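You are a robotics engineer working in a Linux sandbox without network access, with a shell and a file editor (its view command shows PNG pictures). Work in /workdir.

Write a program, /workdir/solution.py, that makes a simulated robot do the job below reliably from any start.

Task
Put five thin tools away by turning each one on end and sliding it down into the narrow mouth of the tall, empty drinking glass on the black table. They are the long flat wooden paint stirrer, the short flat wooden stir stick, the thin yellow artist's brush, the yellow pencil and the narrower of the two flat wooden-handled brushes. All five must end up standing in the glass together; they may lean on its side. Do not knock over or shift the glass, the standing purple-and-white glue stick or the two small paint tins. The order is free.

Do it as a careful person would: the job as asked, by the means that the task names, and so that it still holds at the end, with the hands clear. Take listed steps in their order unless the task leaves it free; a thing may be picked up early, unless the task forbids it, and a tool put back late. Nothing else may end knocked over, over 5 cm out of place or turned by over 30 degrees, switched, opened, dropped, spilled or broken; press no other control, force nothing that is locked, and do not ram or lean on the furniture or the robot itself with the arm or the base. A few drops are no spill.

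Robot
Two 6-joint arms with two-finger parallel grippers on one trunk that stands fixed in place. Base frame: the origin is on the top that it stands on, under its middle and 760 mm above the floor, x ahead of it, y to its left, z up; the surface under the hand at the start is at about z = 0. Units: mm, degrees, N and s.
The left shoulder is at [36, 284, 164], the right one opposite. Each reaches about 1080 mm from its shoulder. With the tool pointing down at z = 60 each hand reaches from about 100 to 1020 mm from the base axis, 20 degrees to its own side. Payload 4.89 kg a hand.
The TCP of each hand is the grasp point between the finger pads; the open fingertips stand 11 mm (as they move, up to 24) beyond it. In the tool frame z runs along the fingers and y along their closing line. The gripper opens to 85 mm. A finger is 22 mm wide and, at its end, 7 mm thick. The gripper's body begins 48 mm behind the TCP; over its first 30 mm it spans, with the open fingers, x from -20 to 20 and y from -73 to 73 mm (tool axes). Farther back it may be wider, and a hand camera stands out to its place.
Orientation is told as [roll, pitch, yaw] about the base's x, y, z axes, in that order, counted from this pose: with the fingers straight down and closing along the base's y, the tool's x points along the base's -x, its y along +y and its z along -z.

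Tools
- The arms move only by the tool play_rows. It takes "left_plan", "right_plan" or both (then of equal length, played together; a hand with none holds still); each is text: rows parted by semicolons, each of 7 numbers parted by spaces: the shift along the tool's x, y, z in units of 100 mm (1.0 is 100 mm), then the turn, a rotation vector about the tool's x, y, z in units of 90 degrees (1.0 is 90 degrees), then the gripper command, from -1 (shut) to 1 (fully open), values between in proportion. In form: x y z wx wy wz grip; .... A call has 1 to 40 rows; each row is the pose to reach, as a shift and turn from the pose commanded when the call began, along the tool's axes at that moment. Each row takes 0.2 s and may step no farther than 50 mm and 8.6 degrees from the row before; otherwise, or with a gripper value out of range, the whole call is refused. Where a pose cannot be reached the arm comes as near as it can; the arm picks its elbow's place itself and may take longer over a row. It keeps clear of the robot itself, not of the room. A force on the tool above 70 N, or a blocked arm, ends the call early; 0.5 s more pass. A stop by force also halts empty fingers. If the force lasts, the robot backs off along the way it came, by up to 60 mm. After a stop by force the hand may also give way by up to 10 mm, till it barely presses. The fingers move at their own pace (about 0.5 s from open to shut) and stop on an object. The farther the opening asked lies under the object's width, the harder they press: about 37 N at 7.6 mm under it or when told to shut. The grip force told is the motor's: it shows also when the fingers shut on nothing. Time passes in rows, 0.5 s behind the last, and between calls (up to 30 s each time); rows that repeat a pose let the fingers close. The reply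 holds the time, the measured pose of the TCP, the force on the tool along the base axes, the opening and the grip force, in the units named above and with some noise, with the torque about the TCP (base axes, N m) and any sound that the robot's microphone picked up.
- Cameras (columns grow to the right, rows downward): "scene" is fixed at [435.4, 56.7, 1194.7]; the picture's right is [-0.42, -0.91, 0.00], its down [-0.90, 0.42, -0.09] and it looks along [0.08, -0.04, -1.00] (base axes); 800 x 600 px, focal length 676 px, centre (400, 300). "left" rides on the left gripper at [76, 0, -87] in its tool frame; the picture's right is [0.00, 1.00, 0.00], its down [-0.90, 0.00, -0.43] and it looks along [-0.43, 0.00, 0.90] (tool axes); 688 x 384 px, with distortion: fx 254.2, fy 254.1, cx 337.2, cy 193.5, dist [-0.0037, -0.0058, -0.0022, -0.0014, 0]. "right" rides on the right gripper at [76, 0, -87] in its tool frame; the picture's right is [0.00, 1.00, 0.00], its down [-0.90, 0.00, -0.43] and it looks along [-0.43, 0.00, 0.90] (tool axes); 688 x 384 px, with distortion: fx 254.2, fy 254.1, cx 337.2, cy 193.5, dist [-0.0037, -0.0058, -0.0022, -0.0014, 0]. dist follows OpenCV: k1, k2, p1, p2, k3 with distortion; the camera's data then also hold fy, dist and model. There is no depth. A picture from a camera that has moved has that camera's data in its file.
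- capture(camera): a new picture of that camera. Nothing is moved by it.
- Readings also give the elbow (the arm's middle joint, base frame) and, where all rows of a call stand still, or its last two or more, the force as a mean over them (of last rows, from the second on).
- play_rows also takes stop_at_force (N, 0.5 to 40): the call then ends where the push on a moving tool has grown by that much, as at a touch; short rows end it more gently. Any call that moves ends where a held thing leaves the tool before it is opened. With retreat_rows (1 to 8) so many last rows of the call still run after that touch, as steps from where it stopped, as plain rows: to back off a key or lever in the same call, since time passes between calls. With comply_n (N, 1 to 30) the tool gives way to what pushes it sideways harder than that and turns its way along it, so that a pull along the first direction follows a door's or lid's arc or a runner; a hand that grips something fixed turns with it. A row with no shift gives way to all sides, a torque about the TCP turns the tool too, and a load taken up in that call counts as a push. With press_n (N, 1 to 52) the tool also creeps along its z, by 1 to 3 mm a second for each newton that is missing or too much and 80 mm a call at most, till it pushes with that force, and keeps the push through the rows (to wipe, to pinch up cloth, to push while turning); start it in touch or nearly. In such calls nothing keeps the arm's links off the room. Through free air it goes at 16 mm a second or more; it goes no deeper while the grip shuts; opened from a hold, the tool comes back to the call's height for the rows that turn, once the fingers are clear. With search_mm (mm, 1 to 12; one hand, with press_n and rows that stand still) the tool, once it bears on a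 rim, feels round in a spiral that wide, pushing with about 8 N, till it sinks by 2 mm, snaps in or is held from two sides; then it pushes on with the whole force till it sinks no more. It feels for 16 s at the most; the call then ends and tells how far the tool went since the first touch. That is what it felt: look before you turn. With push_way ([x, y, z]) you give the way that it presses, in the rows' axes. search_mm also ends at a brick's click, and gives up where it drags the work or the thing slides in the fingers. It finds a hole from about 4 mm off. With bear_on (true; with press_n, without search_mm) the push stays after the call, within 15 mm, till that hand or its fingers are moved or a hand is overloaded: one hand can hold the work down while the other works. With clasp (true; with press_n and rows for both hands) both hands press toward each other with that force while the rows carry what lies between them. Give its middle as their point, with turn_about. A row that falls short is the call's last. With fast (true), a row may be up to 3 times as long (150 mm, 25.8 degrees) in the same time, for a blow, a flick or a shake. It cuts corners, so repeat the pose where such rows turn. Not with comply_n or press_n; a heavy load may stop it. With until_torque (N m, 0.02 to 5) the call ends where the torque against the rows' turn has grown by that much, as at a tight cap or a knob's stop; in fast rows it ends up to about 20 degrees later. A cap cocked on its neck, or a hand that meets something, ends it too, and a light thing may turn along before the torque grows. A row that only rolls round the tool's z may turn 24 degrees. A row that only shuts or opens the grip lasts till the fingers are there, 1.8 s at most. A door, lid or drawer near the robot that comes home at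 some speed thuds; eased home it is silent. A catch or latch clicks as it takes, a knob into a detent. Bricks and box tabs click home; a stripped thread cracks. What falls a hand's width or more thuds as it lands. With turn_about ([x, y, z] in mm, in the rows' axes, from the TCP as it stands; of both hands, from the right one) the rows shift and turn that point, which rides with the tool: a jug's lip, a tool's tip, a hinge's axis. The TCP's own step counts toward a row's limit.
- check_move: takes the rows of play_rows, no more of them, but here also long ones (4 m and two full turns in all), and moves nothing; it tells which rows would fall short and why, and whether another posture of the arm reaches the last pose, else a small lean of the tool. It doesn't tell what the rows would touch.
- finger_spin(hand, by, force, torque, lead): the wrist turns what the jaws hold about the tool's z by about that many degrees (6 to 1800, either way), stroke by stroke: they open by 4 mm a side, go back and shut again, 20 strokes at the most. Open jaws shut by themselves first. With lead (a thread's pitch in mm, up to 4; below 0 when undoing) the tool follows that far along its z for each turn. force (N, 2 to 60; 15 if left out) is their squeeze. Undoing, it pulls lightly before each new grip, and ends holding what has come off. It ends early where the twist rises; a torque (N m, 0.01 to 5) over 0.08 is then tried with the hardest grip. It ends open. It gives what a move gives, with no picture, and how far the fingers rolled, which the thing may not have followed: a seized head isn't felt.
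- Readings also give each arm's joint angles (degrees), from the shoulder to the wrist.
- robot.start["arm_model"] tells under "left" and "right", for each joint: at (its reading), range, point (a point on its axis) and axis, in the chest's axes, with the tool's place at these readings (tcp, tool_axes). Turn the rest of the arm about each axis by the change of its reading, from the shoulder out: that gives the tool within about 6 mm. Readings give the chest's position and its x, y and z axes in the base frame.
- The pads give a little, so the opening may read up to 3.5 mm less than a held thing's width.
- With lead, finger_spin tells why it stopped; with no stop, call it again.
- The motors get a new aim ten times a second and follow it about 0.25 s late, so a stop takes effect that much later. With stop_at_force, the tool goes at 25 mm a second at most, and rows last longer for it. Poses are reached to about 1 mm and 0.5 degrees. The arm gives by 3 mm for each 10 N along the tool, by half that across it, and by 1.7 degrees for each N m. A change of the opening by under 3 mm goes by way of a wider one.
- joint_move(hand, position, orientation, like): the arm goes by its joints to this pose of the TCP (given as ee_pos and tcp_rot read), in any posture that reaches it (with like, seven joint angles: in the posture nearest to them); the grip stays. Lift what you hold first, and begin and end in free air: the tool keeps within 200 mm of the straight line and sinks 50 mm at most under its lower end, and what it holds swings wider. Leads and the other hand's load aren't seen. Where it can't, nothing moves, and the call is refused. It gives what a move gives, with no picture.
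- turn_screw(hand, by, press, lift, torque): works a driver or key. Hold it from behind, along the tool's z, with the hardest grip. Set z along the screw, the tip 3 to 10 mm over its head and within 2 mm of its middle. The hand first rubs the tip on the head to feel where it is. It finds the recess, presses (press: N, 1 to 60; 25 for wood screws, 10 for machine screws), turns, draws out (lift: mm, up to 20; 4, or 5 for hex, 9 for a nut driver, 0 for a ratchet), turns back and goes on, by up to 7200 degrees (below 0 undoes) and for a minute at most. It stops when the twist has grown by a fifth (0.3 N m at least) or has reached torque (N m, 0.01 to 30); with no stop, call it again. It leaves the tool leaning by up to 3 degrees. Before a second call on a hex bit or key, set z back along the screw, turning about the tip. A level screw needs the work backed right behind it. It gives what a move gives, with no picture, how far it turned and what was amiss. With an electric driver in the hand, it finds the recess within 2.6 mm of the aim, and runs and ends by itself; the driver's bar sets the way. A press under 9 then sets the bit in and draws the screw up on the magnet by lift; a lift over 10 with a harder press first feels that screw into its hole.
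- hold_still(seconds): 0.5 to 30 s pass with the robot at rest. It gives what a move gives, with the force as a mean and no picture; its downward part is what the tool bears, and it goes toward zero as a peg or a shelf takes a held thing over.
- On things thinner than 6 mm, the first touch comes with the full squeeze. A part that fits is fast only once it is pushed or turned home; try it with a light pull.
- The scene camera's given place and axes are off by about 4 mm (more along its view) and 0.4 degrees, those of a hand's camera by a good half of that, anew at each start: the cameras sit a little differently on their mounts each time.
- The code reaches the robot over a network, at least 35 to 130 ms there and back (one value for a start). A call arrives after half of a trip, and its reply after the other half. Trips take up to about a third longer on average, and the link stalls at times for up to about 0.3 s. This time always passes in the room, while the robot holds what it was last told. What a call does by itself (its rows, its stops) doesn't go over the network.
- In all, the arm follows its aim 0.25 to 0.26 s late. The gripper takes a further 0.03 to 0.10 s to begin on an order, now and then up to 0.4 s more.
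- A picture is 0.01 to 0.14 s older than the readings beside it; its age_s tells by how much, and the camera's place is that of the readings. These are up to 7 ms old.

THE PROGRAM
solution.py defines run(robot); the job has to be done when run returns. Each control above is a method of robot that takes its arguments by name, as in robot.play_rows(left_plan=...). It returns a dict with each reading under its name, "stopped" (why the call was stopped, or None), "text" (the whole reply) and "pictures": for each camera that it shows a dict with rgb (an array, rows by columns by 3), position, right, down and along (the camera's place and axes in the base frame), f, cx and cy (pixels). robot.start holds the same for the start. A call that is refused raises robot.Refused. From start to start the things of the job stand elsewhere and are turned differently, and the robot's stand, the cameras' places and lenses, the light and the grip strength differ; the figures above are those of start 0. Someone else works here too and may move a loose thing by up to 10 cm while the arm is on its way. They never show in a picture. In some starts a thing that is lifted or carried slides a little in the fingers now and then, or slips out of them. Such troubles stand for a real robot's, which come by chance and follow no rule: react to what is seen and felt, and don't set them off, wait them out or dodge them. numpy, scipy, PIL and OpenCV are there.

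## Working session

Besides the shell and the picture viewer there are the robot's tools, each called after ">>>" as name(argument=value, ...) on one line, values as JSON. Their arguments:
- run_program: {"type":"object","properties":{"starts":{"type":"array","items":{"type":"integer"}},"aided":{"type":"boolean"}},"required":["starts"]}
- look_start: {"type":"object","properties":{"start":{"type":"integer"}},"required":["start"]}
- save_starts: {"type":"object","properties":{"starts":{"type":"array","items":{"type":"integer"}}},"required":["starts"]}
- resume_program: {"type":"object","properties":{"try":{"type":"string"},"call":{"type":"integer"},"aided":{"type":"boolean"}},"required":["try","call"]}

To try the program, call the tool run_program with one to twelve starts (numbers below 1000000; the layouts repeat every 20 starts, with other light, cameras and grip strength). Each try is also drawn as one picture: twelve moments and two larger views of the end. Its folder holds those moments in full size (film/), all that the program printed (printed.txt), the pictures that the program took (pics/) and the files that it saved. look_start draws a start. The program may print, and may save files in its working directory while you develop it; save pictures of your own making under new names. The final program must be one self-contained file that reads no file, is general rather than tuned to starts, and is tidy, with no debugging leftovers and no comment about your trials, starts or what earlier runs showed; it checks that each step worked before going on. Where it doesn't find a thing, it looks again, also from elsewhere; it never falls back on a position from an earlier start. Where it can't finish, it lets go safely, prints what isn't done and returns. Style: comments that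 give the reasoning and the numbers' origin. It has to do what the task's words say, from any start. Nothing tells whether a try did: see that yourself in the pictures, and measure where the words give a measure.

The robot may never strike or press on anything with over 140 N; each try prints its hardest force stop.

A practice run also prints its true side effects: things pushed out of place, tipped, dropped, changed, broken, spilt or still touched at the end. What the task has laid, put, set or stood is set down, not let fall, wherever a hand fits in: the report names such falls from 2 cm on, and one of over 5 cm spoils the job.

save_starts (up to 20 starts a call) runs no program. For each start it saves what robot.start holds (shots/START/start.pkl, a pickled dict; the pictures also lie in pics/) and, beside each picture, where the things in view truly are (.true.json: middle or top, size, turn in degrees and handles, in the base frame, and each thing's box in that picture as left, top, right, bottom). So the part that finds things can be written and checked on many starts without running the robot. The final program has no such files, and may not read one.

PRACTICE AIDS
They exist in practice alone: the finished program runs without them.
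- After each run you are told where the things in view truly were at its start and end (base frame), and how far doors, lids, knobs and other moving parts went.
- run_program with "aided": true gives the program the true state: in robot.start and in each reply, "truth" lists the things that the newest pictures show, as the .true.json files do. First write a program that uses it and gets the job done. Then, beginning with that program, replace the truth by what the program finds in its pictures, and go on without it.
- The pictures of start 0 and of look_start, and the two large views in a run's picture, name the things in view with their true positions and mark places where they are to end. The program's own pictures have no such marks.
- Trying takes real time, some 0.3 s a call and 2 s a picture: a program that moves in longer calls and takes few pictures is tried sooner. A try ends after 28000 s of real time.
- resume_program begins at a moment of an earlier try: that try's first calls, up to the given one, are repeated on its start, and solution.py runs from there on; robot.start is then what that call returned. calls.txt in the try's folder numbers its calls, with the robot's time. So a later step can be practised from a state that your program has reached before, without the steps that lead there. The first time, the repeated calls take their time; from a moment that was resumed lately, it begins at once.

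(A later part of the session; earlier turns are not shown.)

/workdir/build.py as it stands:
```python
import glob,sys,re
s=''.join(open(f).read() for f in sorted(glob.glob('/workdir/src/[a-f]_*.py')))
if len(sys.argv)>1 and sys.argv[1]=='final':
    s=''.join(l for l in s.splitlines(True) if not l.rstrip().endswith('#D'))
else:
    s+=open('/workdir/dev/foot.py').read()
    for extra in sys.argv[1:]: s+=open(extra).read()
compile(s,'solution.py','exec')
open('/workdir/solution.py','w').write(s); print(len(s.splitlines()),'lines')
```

>>> run_program(starts=[111,112,113,115,117,118], aided=true)

```text
start 111: the program ran to its end; ended at 585 s after 204 calls; force stops 0; side effects: drop cloth was pushed out of place; drop cloth is still touched; narrow brush was dropped, not set down; picture: runs/017_start111/film.png
truly, at the start (base frame, mm): wooden paint paddle middle [500.0, 230.0, 74.0], turned -90.0 degrees; tall glass middle [580.0, 120.0, 75.0], turned -90.0 degrees; round display stand middle [604.0, -166.0, 34.0], turned -90.0 degrees; yellow artist brush middle [375.0, -164.0, 42.0], turned 0.0 degrees; pencil middle [666.0, 230.0, 4.0], turned -1.0 degrees; narrow chip brush middle [382.0, -188.0, 46.0], turned -6.0 degrees; wooden stir stick middle [830.0, 50.0, 73.0], turned -90.0 degrees; glue stick middle [960.0, 182.0, 49.0], turned 95.0 degrees; gold glitter paint flip lid middle [565.0, -57.0, 159.0], turned to -0.0 degrees (shut 0.0, open 150.0); black bottle cap middle [565.0, -57.0, 148.0], turned -93.0 degrees; silver glitter paint flip lid middle [589.0, -88.0, 159.0], turned to -0.0 degrees (shut 0.0, open 150.0); black bottle cap middle [589.0, -88.0, 148.0], turned -76.0 degrees; small enamel tin middle [500.0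, 230.0, 36.0], turned -90.0 degrees; brown jar lid middle [661.0, -140.0, 185.0], turned -89.0 degrees; gold paint flip lid middle [611.0, -222.0, 159.0], turned to -0.0 degrees (shut 0.0, open 150.0); gold glitter paint bottle middle [565.0, -57.0, 107.0], turned -93.0 degrees
truly, at the end (base frame, mm): wooden paint paddle middle [500.0, 230.0, 74.0], turned -90.0 degrees; tall glass middle [580.0, 120.0, 75.0], turned -90.0 degrees; round display stand middle [604.0, -166.0, 34.0], turned -90.0 degrees; yellow artist brush middle [335.0, -222.0, 9.0], turned -15.0 degrees; pencil middle [666.0, 230.0, 4.0], turned -1.0 degrees; narrow chip brush middle [578.0, -3.0, 7.0], turned -32.0 degrees; wooden stir stick middle [599.0, 109.0, 89.0], turned 148.0 degrees; glue stick middle [960.0, 182.0, 49.0], turned 95.0 degrees; gold glitter paint flip lid middle [565.0, -57.0, 159.0], turned to -0.0 degrees (shut 0.0, open 150.0); black bottle cap middle [565.0, -57.0, 148.0], turned -93.0 degrees; zip bag middle [413.0, -85.0, 124.0]; silver glitter paint flip lid middle [589.0, -88.0, 159.0], turned to -0.0 degrees (shut 0.0, open 150.0); gold glitter paint bottle middle [565.0, -57.0, 107.0], turned -93.0 degrees; black bottle cap middle [589.0, -88.0, 148.0], turned -76.0 degrees; silver glitter paint bottle middle [589.0, -88.0, 107.0], turned -76.0 degrees; brown jar lid middle [661.0, -140.0, 185.0], turned -89.0 degrees
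truly, parts that move: gold glitter paint flip lid turns from 0 (shut) to 150 (open) degrees: -0 at the start, -0 to -0 on the way, -0 at the end; silver glitter paint flip lid turns from 0 (shut) to 150 (open) degrees: -0 at the start, -0 to -0 on the way, -0 at the end; gold paint flip lid turns from 0 (shut) to 150 (open) degrees: -0 at the start, -0 to -0 on the way, -0 at the end; pearl paint flip lid turns from 0 (shut) to 150 (open) degrees: -0 at the start, -0 to -0 on the way, -0 at the end; silver paint flip lid turns from 0 (shut) to 150 (open) degrees: -0 at the start, -0 to -0 on the way, -0 at the end
narrow brush: it slipped out of the fingers
narrow brush: there is no free place to lay it down
narrow brush: there is no free place to lay it down
narrow brush: there is no free place to lay it down
narrow brush: there is no free place to lay it down
narrow brush: there is no free place to lay it down
artist's brush: there is no free place to lay it down
artist's brush: there is no free place to lay it down
artist's brush: there is no free place to lay it down
artist's brush: there is no free place to lay it down
artist's brush: there is no free place to lay it down
artist's brush: there is no free place to lay it down
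pencil: there is no free place to lay it down
pencil: there is no free place to lay it down
pencil: there is no free place to lay it down
pencil: there is no free place to lay it down
pencil: there is no free place to lay it down
pencil: there is no free place to lay it down
paint stirrer: there is no free place to lay it down
paint stirrer: there is no free place to lay it down
paint stirrer: there is no free place to lay it down
paint stirrer: there is no free place to lay it down
paint stirrer: there is no free place to lay it down
paint stirrer: there is no free place to lay it down
stir stick: there is no free place to lay it down
stir stick: there is no free place to lay it down
stir stick: there is no free place to lay it down
stir stick: there is no free place to lay it down
narrow brush: there is no free place to lay it down
narrow brush: there is no free place to lay it down
narrow brush: there is no free place to lay it down
narrow brush: there is no free place to lay it down
artist's brush: there is no free place to lay it down
artist's brush: there is no free place to lay it down
artist's brush: there is no free place to lay it down
artist's brush: there is no free place to lay it down
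pencil: there is no free place to lay it down
pencil: there is no free place to lay it down
pencil: there is no free place to lay it down
pencil: there is no free place to lay it down
paint stirrer: there is no free place to lay it down
paint stirrer: there is no free place to lay it down
paint stirrer: there is no free place to lay it down
paint stirrer: there is no free place to lay it down
stopped: there is no free place to lay it down
stopped: the controller broke the call off; the robot may have moved
not in the glass: narrow brush, artist's brush, pencil, paint stirrer

start 112: the program ran to its end; ended at 2426 s after 822 calls; force stops 0; side effects: pencil on the floor; pencil was dropped, not set down; picture: runs/017_start112/film.png
truly, at the start (base frame, mm): wooden paint paddle middle [500.0, 180.0, 74.0], turned -90.0 degrees; tall glass middle [596.0, 106.0, 75.0], turned 90.0 degrees; round display stand middle [604.0, -216.0, 34.0], turned -90.0 degrees; yellow artist brush middle [375.0, -214.0, 42.0], turned 0.0 degrees; pencil middle [733.0, 153.0, 4.0], turned 74.0 degrees; narrow chip brush middle [382.0, -238.0, 46.0], turned -6.0 degrees; wooden stir stick middle [830.0, 0.0, 73.0], turned -90.0 degrees; glue stick middle [963.0, -9.0, 49.0], turned -26.0 degrees; brown jar lid middle [661.0, -190.0, 185.0], turned -89.0 degrees; silver glitter paint flip lid middle [589.0, -138.0, 159.0], turned to -0.0 degrees (shut 0.0, open 150.0); gold paint flip lid middle [611.0, -272.0, 159.0], turned to -0.0 degrees (shut 0.0, open 150.0); gold glitter paint flip lid middle [565.0, -107.0, 159.0], turned to -0.0 degrees (shut 0.0, open 150.0); black bottle cap middle [589.0, -138.0, 148.0], turned -76.0 degrees; pearl paint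 flip lid middle [585.0, -318.0, 159.0], turned to -0.0 degrees (shut 0.0, open 150.0); black bottle cap middle [611.0, -272.0, 148.0], turned -98.0 degrees; black bottle cap middle [565.0, -107.0, 148.0], turned -93.0 degrees
truly, at the end (base frame, mm): wooden paint paddle middle [265.0, 470.0, 30.0], turned -180.0 degrees; tall glass middle [598.0, 105.0, 75.0], turned 90.0 degrees; round display stand middle [604.0, -216.0, 34.0], turned -90.0 degrees; yellow artist brush middle [598.0, 87.0, 103.0], turned -44.0 degrees; narrow chip brush middle [611.0, 100.0, 111.0], turned -21.0 degrees; wooden stir stick middle [615.0, 93.0, 89.0], turned 107.0 degrees; glue stick middle [963.0, -9.0, 49.0], turned -26.0 degrees; old picture on canvas middle [365.0, 435.0, 9.0], turned -90.0 degrees; pearl paint flip lid middle [585.0, -318.0, 159.0], turned to -0.0 degrees (shut 0.0, open 150.0); silver paint cup middle [585.0, 420.0, 22.0], turned -90.0 degrees; pearl paint cup middle [585.0, 520.0, 22.0], turned -90.0 degrees; black bottle cap middle [586.0, -318.0, 148.0], turned -86.0 degrees; wide chip brush middle [383.0, -284.0, 42.0], turned -10.0 degrees; white rag middle [418.0, -398.0, 10.0]; silver paint flip lid middle [630.0, -335.0, 159.0], turned to -0.0 degrees (shut 0.0, open 150.0); gold paint cup middle [585.0, 320.0, 22.0], turned -90.0 degrees
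truly, parts that move: silver glitter paint flip lid turns from 0 (shut) to 150 (open) degrees: -0 at the start, -0 to -0 on the way, -0 at the end; gold paint flip lid turns from 0 (shut) to 150 (open) degrees: -0 at the start, -0 to -0 on the way, -0 at the end; gold glitter paint flip lid turns from 0 (shut) to 150 (open) degrees: -0 at the start, -0 to -0 on the way, -0 at the end; pearl paint flip lid turns from 0 (shut) to 150 (open) degrees: -0 at the start, -0 to -0 on the way, -0 at the end; silver paint flip lid turns from 0 (shut) to 150 (open) degrees: -0 at the start, -0 to -0 on the way, -0 at the end
artist's brush: it slipped out of the fingers
artist's brush: it does not stay where it was seen
artist's brush: it does not stay where it was seen
artist's brush: it does not stay where it was seen
artist's brush: it does not stay where it was seen
pencil: it slipped out of the fingers
pencil: it is not on the table
pencil: it is not on the table
pencil: it is not on the table
pencil: it is not on the table
pencil: it is not on the table
paint stirrer: it slipped out of the fingers
paint stirrer: it cannot be held by its end
paint stirrer: there is no free place to lay it down
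paint stirrer: there is no free place to lay it down
paint stirrer: there is no free place to lay it down
paint stirrer: there is no free place to lay it down
stir stick: there is no free place to lay it down
stir stick: there is no free place to lay it down
stir stick: there is no free place to lay it down
stir stick: there is no free place to lay it down
narrow brush: there is no free place to lay it down
narrow brush: there is no free place to lay it down
narrow brush: there is no free place to lay it down
narrow brush: there is no free place to lay it down
artist's brush: there is no free place to lay it down
artist's brush: there is no free place to lay it down
artist's brush: there is no free place to lay it down
artist's brush: there is no free place to lay it down
pencil: there is no free place to lay it down
pencil: there is no free place to lay it down
pencil: there is no free place to lay it down
pencil: there is no free place to lay it down
paint stirrer: there is no free place to lay it down
paint stirrer: there is no free place to lay it down
paint stirrer: there is no free place to lay it down
paint stirrer: there is no free place to lay it down
stopped: there is no free place to lay it down
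not in the glass: pencil, paint stirrer

start 113: the program ran to its end; ended at 850 s after 340 calls; force stops 0; side effects: pencil was dropped, not set down; picture: runs/017_start113/film.png
truly, at the start (base frame, mm): wooden paint paddle middle [500.0, 230.0, 74.0], turned -90.0 degrees; tall glass middle [613.0, 76.0, 75.0], turned 130.0 degrees; round display stand middle [604.0, -166.0, 34.0], turned -90.0 degrees; yellow artist brush middle [375.0, -164.0, 42.0], turned 0.0 degrees; pencil middle [822.0, 230.0, 4.0], turned -62.0 degrees; narrow chip brush middle [382.0, -188.0, 46.0], turned -6.0 degrees; wooden stir stick middle [830.0, 50.0, 73.0], turned -90.0 degrees; glue stick middle [967.0, 96.0, 49.0], turned 153.0 degrees; pearl paint flip lid middle [585.0, -268.0, 159.0], turned to -0.0 degrees (shut 0.0, open 150.0); gold paint flip lid middle [611.0, -222.0, 159.0], turned to -0.0 degrees (shut 0.0, open 150.0); black bottle cap middle [586.0, -268.0, 148.0], turned -86.0 degrees; black bottle cap middle [611.0, -222.0, 148.0], turned -98.0 degrees; silver paint flip lid middle [630.0, -285.0, 159.0], turned to -0.0 degrees (shut 0.0, open 150.0); brown jar lid middle [661.0, -140.0, 185.0], turned -89.0 degrees; black bottle cap middle [630.0, -285.0, 148.0], turned -70.0 degrees; silver glitter paint flip lid middle [589.0, -88.0, 159.0], turned to -0.0 degrees (shut 0.0, open 150.0)
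truly, at the end (base frame, mm): wooden paint paddle middle [624.0, 83.0, 137.0], turned -178.0 degrees; tall glass middle [613.0, 76.0, 75.0], turned 130.0 degrees; round display stand middle [604.0, -166.0, 34.0], turned -90.0 degrees; yellow artist brush middle [610.0, 58.0, 103.0], turned -48.0 degrees; pencil middle [624.0, 84.0, 98.0], turned -166.0 degrees; narrow chip brush middle [626.0, 69.0, 111.0], turned -31.0 degrees; wooden stir stick middle [631.0, 65.0, 89.0], turned 146.0 degrees; glue stick middle [967.0, 96.0, 49.0], turned 153.0 degrees; old picture on canvas middle [365.0, 485.0, 9.0], turned -90.0 degrees; pearl paint flip lid middle [585.0, -268.0, 159.0], turned to -0.0 degrees (shut 0.0, open 150.0); black bottle cap middle [586.0, -268.0, 148.0], turned -86.0 degrees; white rag middle [418.0, -351.0, 10.0]; rinsing jar middle [500.0, -630.0, 58.0], turned -90.0 degrees; wide chip brush middle [379.0, -236.0, 41.0], turned -9.0 degrees; silver paint flip lid middle [630.0, -285.0, 159.0], turned to -0.0 degrees (shut 0.0, open 150.0); black bottle cap middle [630.0, -285.0, 148.0], turned -70.0 degrees
truly, parts that move: pearl paint flip lid turns from 0 (shut) to 150 (open) degrees: -0 at the start, -0 to -0 on the way, -0 at the end; gold paint flip lid turns from 0 (shut) to 150 (open) degrees: -0 at the start, -0 to -0 on the way, -0 at the end; silver paint flip lid turns from 0 (shut) to 150 (open) degrees: -0 at the start, -0 to -0 on the way, -0 at the end; silver glitter paint flip lid turns from 0 (shut) to 150 (open) degrees: -0 at the start, -0 to -0 on the way, -0 at the end; gold glitter paint flip lid turns from 0 (shut) to 150 (open) degrees: -0 at the start, -0 to -0 on the way, -0 at the end
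narrow brush: it slipped out of the fingers
artist's brush: it slipped out of the fingers
pencil: it slipped out of the fingers
all five tools stand in the glass

start 115: the program ran to its end; ended at 1065 s after 363 calls; force stops 0; side effects: art brush was dropped, not set down; picture: runs/017_start115/film.png
truly, at the start (base frame, mm): wooden paint paddle middle [500.0, 180.0, 74.0], turned -90.0 degrees; tall glass middle [581.0, 56.0, 75.0], turned 86.0 degrees; round display stand middle [604.0, -216.0, 34.0], turned -90.0 degrees; yellow artist brush middle [375.0, -214.0, 42.0], turned 0.0 degrees; pencil middle [785.0, 232.0, 4.0], turned -173.0 degrees; narrow chip brush middle [382.0, -238.0, 46.0], turned -6.0 degrees; wooden stir stick middle [830.0, 0.0, 73.0], turned -90.0 degrees; glue stick middle [1077.0, 215.0, 49.0], turned -95.0 degrees; brown jar lid middle [661.0, -190.0, 185.0], turned -89.0 degrees; silver glitter paint flip lid middle [589.0, -138.0, 159.0], turned to -0.0 degrees (shut 0.0, open 150.0); gold paint flip lid middle [611.0, -272.0, 159.0], turned to -0.0 degrees (shut 0.0, open 150.0); gold glitter paint flip lid middle [565.0, -107.0, 159.0], turned to -0.0 degrees (shut 0.0, open 150.0); black bottle cap middle [589.0, -138.0, 148.0], turned -76.0 degrees; pearl paint flip lid middle [585.0, -318.0, 159.0], turned to -0.0 degrees (shut 0.0, open 150.0); black bottle cap middle [611.0, -272.0, 148.0], turned -98.0 degrees; black bottle cap middle [565.0, -107.0, 148.0], turned -93.0 degrees
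truly, at the end (base frame, mm): wooden paint paddle middle [562.0, 68.0, 139.0], turned 163.0 degrees; tall glass middle [581.0, 56.0, 75.0], turned 86.0 degrees; round display stand middle [604.0, -216.0, 34.0], turned -90.0 degrees; yellow artist brush middle [642.0, -16.0, 4.0], turned -12.0 degrees; pencil middle [576.0, 56.0, 95.0], turned 34.0 degrees; narrow chip brush middle [593.0, 47.0, 111.0], turned -34.0 degrees; wooden stir stick middle [598.0, 49.0, 88.0], turned 137.0 degrees; glue stick middle [1077.0, 215.0, 49.0], turned -95.0 degrees; pearl paint flip lid middle [585.0, -318.0, 159.0], turned to -0.0 degrees (shut 0.0, open 150.0); black bottle cap middle [586.0, -318.0, 148.0], turned -86.0 degrees; old picture on canvas middle [365.0, 435.0, 9.0], turned -90.0 degrees; wide chip brush middle [382.0, -285.0, 42.0], turned -9.0 degrees; white rag middle [418.0, -401.0, 10.0]; silver paint flip lid middle [630.0, -335.0, 159.0], turned to -0.0 degrees (shut 0.0, open 150.0); black bottle cap middle [630.0, -335.0, 148.0], turned -70.0 degrees; gold paint flip lid middle [611.0, -272.0, 159.0], turned to -0.0 degrees (shut 0.0, open 150.0)
truly, parts that move: silver glitter paint flip lid turns from 0 (shut) to 150 (open) degrees: -0 at the start, -0 to -0 on the way, -0 at the end; gold paint flip lid turns from 0 (shut) to 150 (open) degrees: -0 at the start, -0 to -0 on the way, -0 at the end; gold glitter paint flip lid turns from 0 (shut) to 150 (open) degrees: -0 at the start, -0 to -0 on the way, -0 at the end; pearl paint flip lid turns from 0 (shut) to 150 (open) degrees: -0 at the start, -0 to -0 on the way, -0 at the end; silver paint flip lid turns from 0 (shut) to 150 (open) degrees: -0 at the start, -0 to -0 on the way, -0 at the end
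stir stick: it slipped out of the fingers
artist's brush: it slipped out of the fingers
artist's brush: the fingers find no room to take it
artist's brush: the fingers find no room to take it
artist's brush: the fingers find no room to take it
artist's brush: the fingers find no room to take it
artist's brush: the fingers find no room to take it
paint stirrer: it slipped out of the fingers
artist's brush: the fingers find no room to take it
artist's brush: the fingers find no room to take it
artist's brush: the fingers find no room to take it
artist's brush: the fingers find no room to take it
not in the glass: artist's brush

start 117: the program ran to its end; ended at 837 s after 322 calls; force stops 0; side effects: none; picture: runs/017_start117/film.png
truly, at the start (base frame, mm): wooden paint paddle middle [500.0, 180.0, 74.0], turned -90.0 degrees; tall glass middle [580.0, 70.0, 75.0], turned -90.0 degrees; round display stand middle [604.0, -216.0, 34.0], turned -90.0 degrees; yellow artist brush middle [375.0, -214.0, 42.0], turned 0.0 degrees; pencil middle [741.0, 110.0, 4.0], turned -89.0 degrees; narrow chip brush middle [382.0, -238.0, 46.0], turned -6.0 degrees; wooden stir stick middle [830.0, 0.0, 73.0], turned -90.0 degrees; glue stick middle [986.0, 141.0, 49.0], turned -1.0 degrees; gold glitter paint flip lid middle [565.0, -107.0, 159.0], turned to -0.0 degrees (shut 0.0, open 150.0); silver glitter paint flip lid middle [589.0, -138.0, 159.0], turned to -0.0 degrees (shut 0.0, open 150.0); black bottle cap middle [565.0, -107.0, 148.0], turned -93.0 degrees; black bottle cap middle [589.0, -138.0, 148.0], turned -76.0 degrees; brown jar lid middle [661.0, -190.0, 185.0], turned -89.0 degrees; gold paint flip lid middle [611.0, -272.0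, 159.0], turned to -0.0 degrees (shut 0.0, open 150.0); pearl paint flip lid middle [585.0, -318.0, 159.0], turned to -0.0 degrees (shut 0.0, open 150.0); black bottle cap middle [611.0, -272.0, 148.0], turned -98.0 degrees
truly, at the end (base frame, mm): wooden paint paddle middle [573.0, 60.0, 135.0], turned 90.0 degrees; tall glass middle [580.0, 70.0, 75.0], turned -90.0 degrees; round display stand middle [604.0, -216.0, 34.0], turned -90.0 degrees; yellow artist brush middle [577.0, 50.0, 104.0], turned -52.0 degrees; pencil middle [597.0, 81.0, 99.0], turned 158.0 degrees; narrow chip brush middle [588.0, 63.0, 109.0], turned -22.0 degrees; glue stick middle [986.0, 141.0, 49.0], turned -1.0 degrees; pearl paint flip lid middle [585.0, -318.0, 159.0], turned to -0.0 degrees (shut 0.0, open 150.0); black bottle cap middle [586.0, -318.0, 148.0], turned -86.0 degrees; old picture on canvas middle [365.0, 435.0, 9.0], turned -90.0 degrees; wide chip brush middle [383.0, -284.0, 42.0], turned -10.0 degrees; white rag middle [418.0, -401.0, 10.0]; silver paint flip lid middle [630.0, -335.0, 159.0], turned to -0.0 degrees (shut 0.0, open 150.0); black bottle cap middle [630.0, -335.0, 148.0], turned -70.0 degrees; gold paint flip lid middle [611.0, -272.0, 159.0], turned to -0.0 degrees (shut 0.0, open 150.0); pearl paint bottle middle [586.0, -318.0, 107.0], turned -86.0 degrees
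truly, parts that move: gold glitter paint flip lid turns from 0 (shut) to 150 (open) degrees: -0 at the start, -0 to -0 on the way, -0 at the end; silver glitter paint flip lid turns from 0 (shut) to 150 (open) degrees: -0 at the start, -0 to -0 on the way, -0 at the end; gold paint flip lid turns from 0 (shut) to 150 (open) degrees: -0 at the start, -0 to -0 on the way, -0 at the end; pearl paint flip lid turns from 0 (shut) to 150 (open) degrees: -0 at the start, -0 to -0 on the way, -0 at the end; silver paint flip lid turns from 0 (shut) to 150 (open) degrees: -0 at the start, -0 to -0 on the way, -0 at the end
stir stick: it slipped out of the fingers
pencil: it slipped out of the fingers
paint stirrer: it slipped out of the fingers
all five tools stand in the glass

start 118: the program ran to its end; ended at 2191 s after 765 calls; force stops 0; side effects: pencil on the floor; picture: runs/017_start118/film.png
truly, at the start (base frame, mm): wooden paint paddle middle [500.0, 180.0, 74.0], turned -90.0 degrees; tall glass middle [605.0, 178.0, 75.0], turned 61.0 degrees; round display stand middle [604.0, -216.0, 34.0], turned -90.0 degrees; yellow artist brush middle [375.0, -214.0, 42.0], turned 0.0 degrees; pencil middle [688.0, 55.0, 4.0], turned -154.0 degrees; narrow chip brush middle [382.0, -238.0, 46.0], turned -6.0 degrees; wooden stir stick middle [830.0, 0.0, 73.0], turned -90.0 degrees; glue stick middle [924.0, 66.0, 49.0], turned -111.0 degrees; pearl paint flip lid middle [585.0, -318.0, 159.0], turned to -0.0 degrees (shut 0.0, open 150.0); gold paint flip lid middle [611.0, -272.0, 159.0], turned to -0.0 degrees (shut 0.0, open 150.0); black bottle cap middle [585.0, -318.0, 148.0], turned -86.0 degrees; brown jar lid middle [661.0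, -190.0, 185.0], turned -89.0 degrees; black bottle cap middle [611.0, -272.0, 148.0], turned -98.0 degrees; silver paint flip lid middle [630.0, -335.0, 159.0], turned to -0.0 degrees (shut 0.0, open 150.0); silver glitter paint flip lid middle [589.0, -138.0, 159.0], turned to -0.0 degrees (shut 0.0, open 150.0); black bottle cap middle [630.0, -335.0, 148.0], turned -70.0 degrees
truly, at the end (base frame, mm): wooden paint paddle middle [586.0, 190.0, 139.0], turned 146.0 degrees; tall glass middle [605.0, 178.0, 75.0], turned 61.0 degrees; round display stand middle [604.0, -216.0, 34.0], turned -90.0 degrees; yellow artist brush middle [601.0, 159.0, 103.0], turned -59.0 degrees; narrow chip brush middle [619.0, 171.0, 111.0], turned -25.0 degrees; glue stick middle [924.0, 66.0, 49.0], turned -111.0 degrees; pearl paint flip lid middle [585.0, -318.0, 159.0], turned to -0.0 degrees (shut 0.0, open 150.0); black bottle cap middle [586.0, -318.0, 148.0], turned -86.0 degrees; old picture on canvas middle [365.0, 435.0, 9.0], turned -90.0 degrees; wide chip brush middle [380.0, -285.0, 41.0], turned -10.0 degrees; white rag middle [418.0, -401.0, 10.0]; silver paint flip lid middle [630.0, -335.0, 159.0], turned to -0.0 degrees (shut 0.0, open 150.0); black bottle cap middle [630.0, -335.0, 148.0], turned -70.0 degrees; gold paint flip lid middle [611.0, -272.0, 159.0], turned to -0.0 degrees (shut 0.0, open 150.0); pearl paint bottle middle [586.0, -318.0, 107.0], turned -86.0 degrees; black bottle cap middle [611.0, -272.0, 148.0], turned -98.0 degrees
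truly, parts that move: pearl paint flip lid turns from 0 (shut) to 150 (open) degrees: -0 at the start, -0 to -0 on the way, -0 at the end; gold paint flip lid turns from 0 (shut) to 150 (open) degrees: -0 at the start, -0 to -0 on the way, -0 at the end; silver paint flip lid turns from 0 (shut) to 150 (open) degrees: -0 at the start, -0 to -0 on the way, -0 at the end; silver glitter paint flip lid turns from 0 (shut) to 150 (open) degrees: -0 at the start, -0 to -0 on the way, -0 at the end; gold glitter paint flip lid turns from 0 (shut) to 150 (open) degrees: -0 at the start, -0 to -0 on the way, -0 at the end
narrow brush: it slipped out of the fingers
artist's brush: it slipped out of the fingers
pencil: it slipped out of the fingers
pencil: it is not on the table
pencil: it is not on the table
pencil: it is not on the table
pencil: it is not on the table
pencil: it is not on the table
pencil: it is not on the table
pencil: it is not on the table
pencil: it is not on the table
pencil: it is not on the table
not in the glass: pencil
```

```bash
cd /workdir; ls; ls runs | tail -30; wc -l src/*.py; python3 build.py final; python3 dev/lint.py; cmp solution.py final_016.py && echo same
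```

```text
build.py
cache
dev
final_016.py
lg.sh
pics
runs
sec.sh
shots
solution.py
src
src_007
src_014
start0
tab.py
012_start7
013_start0
013_start14
013_start18
013_start19
013_start2
013_start7
014_start1
014_start18
014_start19
014_start2
014_start7
015_start101
015_start103
015_start104
015_start108
015_start116
015_start119
016_start200
016_start202
016_start205
016_start206
016_start209
016_start210
017_start111
017_start112
017_start113
017_start115
017_start117
017_start118
   63 src/a_geom.py
  160 src/b_view.py
  435 src/c_find.py
  186 src/d_arm.py
  460 src/e_plan.py
  493 src/f_job.py
 1797 total
1770 lines
undefined top self
undefined top lie
unused global run
unused def run
same
```

```bash
cd /workdir; cat src/a_*.py src/b_*.py
```

```text
from contextlib import suppress
from functools import partial
from itertools import product

import cv2
import numpy as np
from scipy import ndimage
from scipy.optimize import least_squares
from scipy.spatial.distance import cdist
from scipy.spatial.transform import Rotation

# ---------------------------------------------------------------- geometry
# Lengths are in mm, in the base frame unless a comment says "tool frame". A pose of a hand is
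# (position, 3x3 matrix whose columns are the tool's axes).

UP = np.array([0.0, 0.0, 1.0])
HAND_DOWN = np.diag([-1.0, 1.0, -1.0])      # the tool's axes at roll = pitch = yaw = 0


def unit(v):
    v = np.asarray(v, float)
    return v / np.maximum(np.linalg.norm(v, axis=-1, keepdims=True), 1e-9)


def turn(vector):
    """The rotation matrix of a rotation vector (radians)."""
    return cv2.Rodrigues(np.asarray(vector, float))[0]


def turn_between(a, b):
    """The rotation vector, in the axes a, that takes the axes a to the axes b."""
    return Rotation.from_matrix(a.T @ b).as_rotvec()


def heading(degrees):
    return np.array([np.cos(np.radians(degrees)), np.sin(np.radians(degrees)), 0.0 * degrees])


def bearing(v):
    return np.degrees(np.arctan2(v[1], v[0]))


def hand_axes(yaw, lift=0.0):
    """Fingers down, then raised by `lift` degrees toward the heading `yaw`; the camera trails."""
    return turn(UP * np.radians(yaw)) @ turn([0, -np.radians(lift), 0]) @ HAND_DOWN


def ramp(x, zero, one):
    """A soft threshold: 0 at `zero`, 1 at `one`."""
    return np.clip((x - zero) / (one - zero), 0, 1)


def ball_gap(a, b):
    """The least gap between two sets of balls, each as rows of x, y, z and radius."""
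    return float(np.min(cdist(a[:, :3], b[:, :3]) - a[:, 3:] - b[:, 3], initial=999))


def fingertip(opening):
    """How far the fingertips stand beyond the TCP: 11 mm when open, 24 mm when shut, as they
    swing on parallel links 57 mm long."""
    return min(24.0, np.sqrt(57.1 ** 2 - (opening / 2 - 4.9) ** 2) - 32.0)


# ---------------------------------------------------------------- pictures

class Mount:
    """Where a hand camera sits, in the tool frame: as given, plus what calibrate() finds."""

    PLACE = np.array([75.7, 0.0, -87.0])
    AXES = np.column_stack([[0, 1, 0], unit([-0.902, 0, -0.431]), unit([-0.431, 0, 0.902])])

    def __init__(self):
        self.adjust(np.zeros(6))

    def adjust(self, error):
        """error: a shift, and a turn in mm at 200 mm, so that both weigh alike in a fit."""
        self.error = np.array(error)
        self.place = self.PLACE + error[:3]
        self.axes = self.AXES @ turn(error[3:] / 200)


class View:
    """A hand camera's picture without its distortion, with the hand's pose when it was taken."""

    def __init__(self, picture, hand_pose, opening, mount):
        self.hand_pose, self.mount = hand_pose, mount
        # The given centre counts from the picture's corner, OpenCV from the first pixel's middle.
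        self.lens = np.array([[picture["f"], 0, picture["cx"] - 0.5],
                              [0, picture.get("fy", picture["f"]), picture["cy"] - 0.5], [0, 0, 1]])
        height, width = picture["rgb"].shape[:2]
        maps = cv2.initUndistortRectifyMap(self.lens, np.asarray(picture.get("dist", np.zeros(5)), float),
                                           None, self.lens, (width, height), cv2.CV_32FC1)
        self.rgb = cv2.remap(np.asarray(picture["rgb"], np.uint8)[..., :3], *maps, cv2.INTER_CUBIC,
                             borderMode=cv2.BORDER_REPLICATE)
        # The root of the brightness shows the black table's things as well as the white cloth's.
        self.grey = np.sqrt(self.rgb.mean(2, dtype=np.float32) / 255)
        self.seen = self._unhidden(opening)
        self.blurred, self.sift = {}, None

    @property
    def eye(self):
        return self.hand_pose[0] + self.hand_pose[1] @ self.mount.place

    @property
    def axes(self):
        return self.hand_pose[1] @ self.mount.axes

    def project(self, points):
        """Pixels and depths of points."""
        rays = (points - self.eye) @ (self.axes @ self.lens.T)
        depth = np.maximum(rays[..., 2], 1.0)
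        return rays[..., :2] / depth[..., None], depth

    def _unhidden(self, opening):
        """1 where the room shows, 0 on the hand's own fingers, links and palm."""
        seen = np.zeros(self.grey.shape, np.uint8)
        seen[2:-2, 2:-2] = 1
        half, tip = opening / 2, fingertip(opening)
        # Each part is the hull of (half width in x, y, z) in the tool frame, 2 mm too large.
        parts = ([(12, half - 1, tip + 2), (12, half + 9, tip + 2), (12, half + 17, tip - 10),
                  (12, half - 1, tip - 40), (14, half + 22, tip - 40)],
                 [(20, half + 1, tip - 36), (13, half + 28, tip - 36), (20, half / 2 + 2, -45), (16, 76, -50)],
                 [(14, 0, -52), (14, 40, -52), (14, 0, -58), (14, 40, -58)])
        for part in parts:
            for side in (-1, 1):
                corners = np.array([(s * x, side * y, z) for x, y, z in part for s in (-1, 1)])
                pixels = self.project(self.hand_pose[0] + corners @ self.hand_pose[1].T)[0]
                cv2.fillConvexPoly(seen, cv2.convexHull(np.round(pixels).astype(np.int32)), 0)
        return seen.astype(np.float32)

    def sample(self, image, pixels):
        """Values of an image at pixels of any shape (..., 2); 0 outside of it."""
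        flat = pixels.reshape(-1, 2).astype(np.float32)
        padded = np.zeros((-(-len(flat) // 1024) * 1024, 2), np.float32)
        padded[:len(flat)] = np.clip(flat, -9, 9999)
        values = cv2.remap(image, padded.reshape(-1, 1024, 2), None, cv2.INTER_LINEAR)
        return values.reshape(len(padded), -1)[:len(flat)].reshape(pixels.shape[:-1] + image.shape[2:])

    def colours(self, blur):
        """Per pixel: grey, warmth (yellow against blue), redness (red against green), how far
        it is burnt out, and whether it is seen."""
        if blur not in self.blurred:
            rgb = cv2.GaussianBlur(self.rgb.astype(np.float32), (0, 0), blur)
            total = rgb.sum(2) + 30      # 30 keeps the grain of dark pixels from counting as colour
            tint = np.dstack([rgb @ np.float32([1, 1, -2]), rgb @ np.float32([1, -1, 0])]) / total[..., None]
            # The camera's colour cast is what the black table and the fingers show.
            dark = (total > 70) & (total < 230) & (np.abs(tint[..., 0]) < 0.13)
            if dark.any():
                tint -= np.median(tint[dark], axis=0)
            self.blurred[blur] = np.dstack([np.sqrt(rgb.mean(2) / 255), tint, ramp(rgb[..., 1], 235, 250),
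                                            self.seen]).astype(np.float32)
        return self.blurred[blur]

    def features(self):
        """SIFT features: their rays in the camera's axes, and their descriptors."""
        if self.sift is None:
            sift = cv2.SIFT_create(contrastThreshold=0.015, enable_precise_upscale=True)
            points, descriptors = sift.detectAndCompute((self.grey * 255).astype(np.uint8),
                                                        self.seen.astype(np.uint8))
            sharp = [i for i, p in enumerate(points) if p.size < 8]
            pixels = np.array([points[i].pt + (1,) for i in sharp]).reshape(-1, 3)
            self.sift = pixels @ np.linalg.inv(self.lens).T, descriptors[sharp] if sharp else None
        return self.sift


def calibrate(views, mounts):
    """Finds how the hand cameras sit on their mounts (off by about 2 mm and 0.2 degrees): the
    rays to a feature that two pictures share have to meet."""
    pairs = []
    for i, a in enumerate(views):
        for b in views[:i]:
            (rays_a, of_a), (rays_b, of_b) = a.features(), b.features()
            if min(len(rays_a), len(rays_b)) < 2 or np.linalg.norm(a.eye - b.eye) < 30:
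                continue
            good = [m for m, n in cv2.BFMatcher().knnMatch(of_a, of_b, k=2) if m.distance < 0.8 * n.distance]
            if good:
                pairs.append((a, b, rays_a[[m.queryIdx for m in good]], rays_b[[m.trainIdx for m in good]]))
    if not pairs:
        return

    def misses(errors):
        """Sampson's distances, in pixels."""
        for mount, error in zip(mounts, errors.reshape(-1, 6)):
            mount.adjust(error)
        out = []
        for a, b, rays_a, rays_b in pairs:
            base, in_a, in_b = unit(a.eye - b.eye), rays_a @ a.axes.T, rays_b @ b.axes.T
            line_a, line_b = np.cross(base, in_a), np.cross(base, in_b)
            slope = np.hypot(np.linalg.norm(line_a @ b.axes[:, :2], axis=1),
                             np.linalg.norm(line_b @ a.axes[:, :2], axis=1))
            out.append(a.lens[0, 0] * np.sum(line_a * in_b, 1) / slope)
        return np.concatenate(out)

    errors = np.concatenate([mount.error for mount in mounts])
    for gate in (5.0, 1.5):     # the mounts' errors explain up to 5 px; true matches end within 1.5
        near = np.abs(misses(errors)) < gate
        errors = least_squares(lambda e: np.r_[misses(e)[near], 0.1 * e], errors,
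                               loss="cauchy", f_scale=0.4).x
    misses(errors)      # leaves the mounts at the result


class Grid:
    """Cells over the part of the table that the arms reach, indexed [x, y]."""

    def __init__(self, cell, low=(130, -480), high=(1180, 600)):
        self.cell, self.low = cell, np.array(low, float)
        self.shape = tuple(int(n) for n in (np.array(high) - self.low) // cell)
        self.xy = self.low + cell * np.moveaxis(np.indices(self.shape), 0, -1)

    def warp(self, view, image, z):
        """An image laid onto the level plane at the height z."""
        plane = np.column_stack([[0, self.cell, 0], [self.cell, 0, 0], np.r_[self.low, z] - view.eye])
        return cv2.warpPerspective(image, view.lens @ view.axes.T @ plane, self.shape[::-1],
                                   flags=cv2.INTER_LINEAR | cv2.WARP_INVERSE_MAP)

    def weight(self, view, z):
        """How much a view counts for each cell: not where it is hidden, and less beyond 450 mm,
        where a pixel covers 2 mm and more."""
        away = np.sum((self.xy - view.eye[:2]) ** 2, -1) + (z - view.eye[2]) ** 2
        ahead = (self.xy - view.eye[:2]) @ view.axes[:2, 2] + (z - view.eye[2]) * view.axes[2, 2] > 50
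        return (self.warp(view, view.seen, z) * np.minimum(1, 450 ** 2 / away) ** 1.5 * ahead).astype(np.float32)
```

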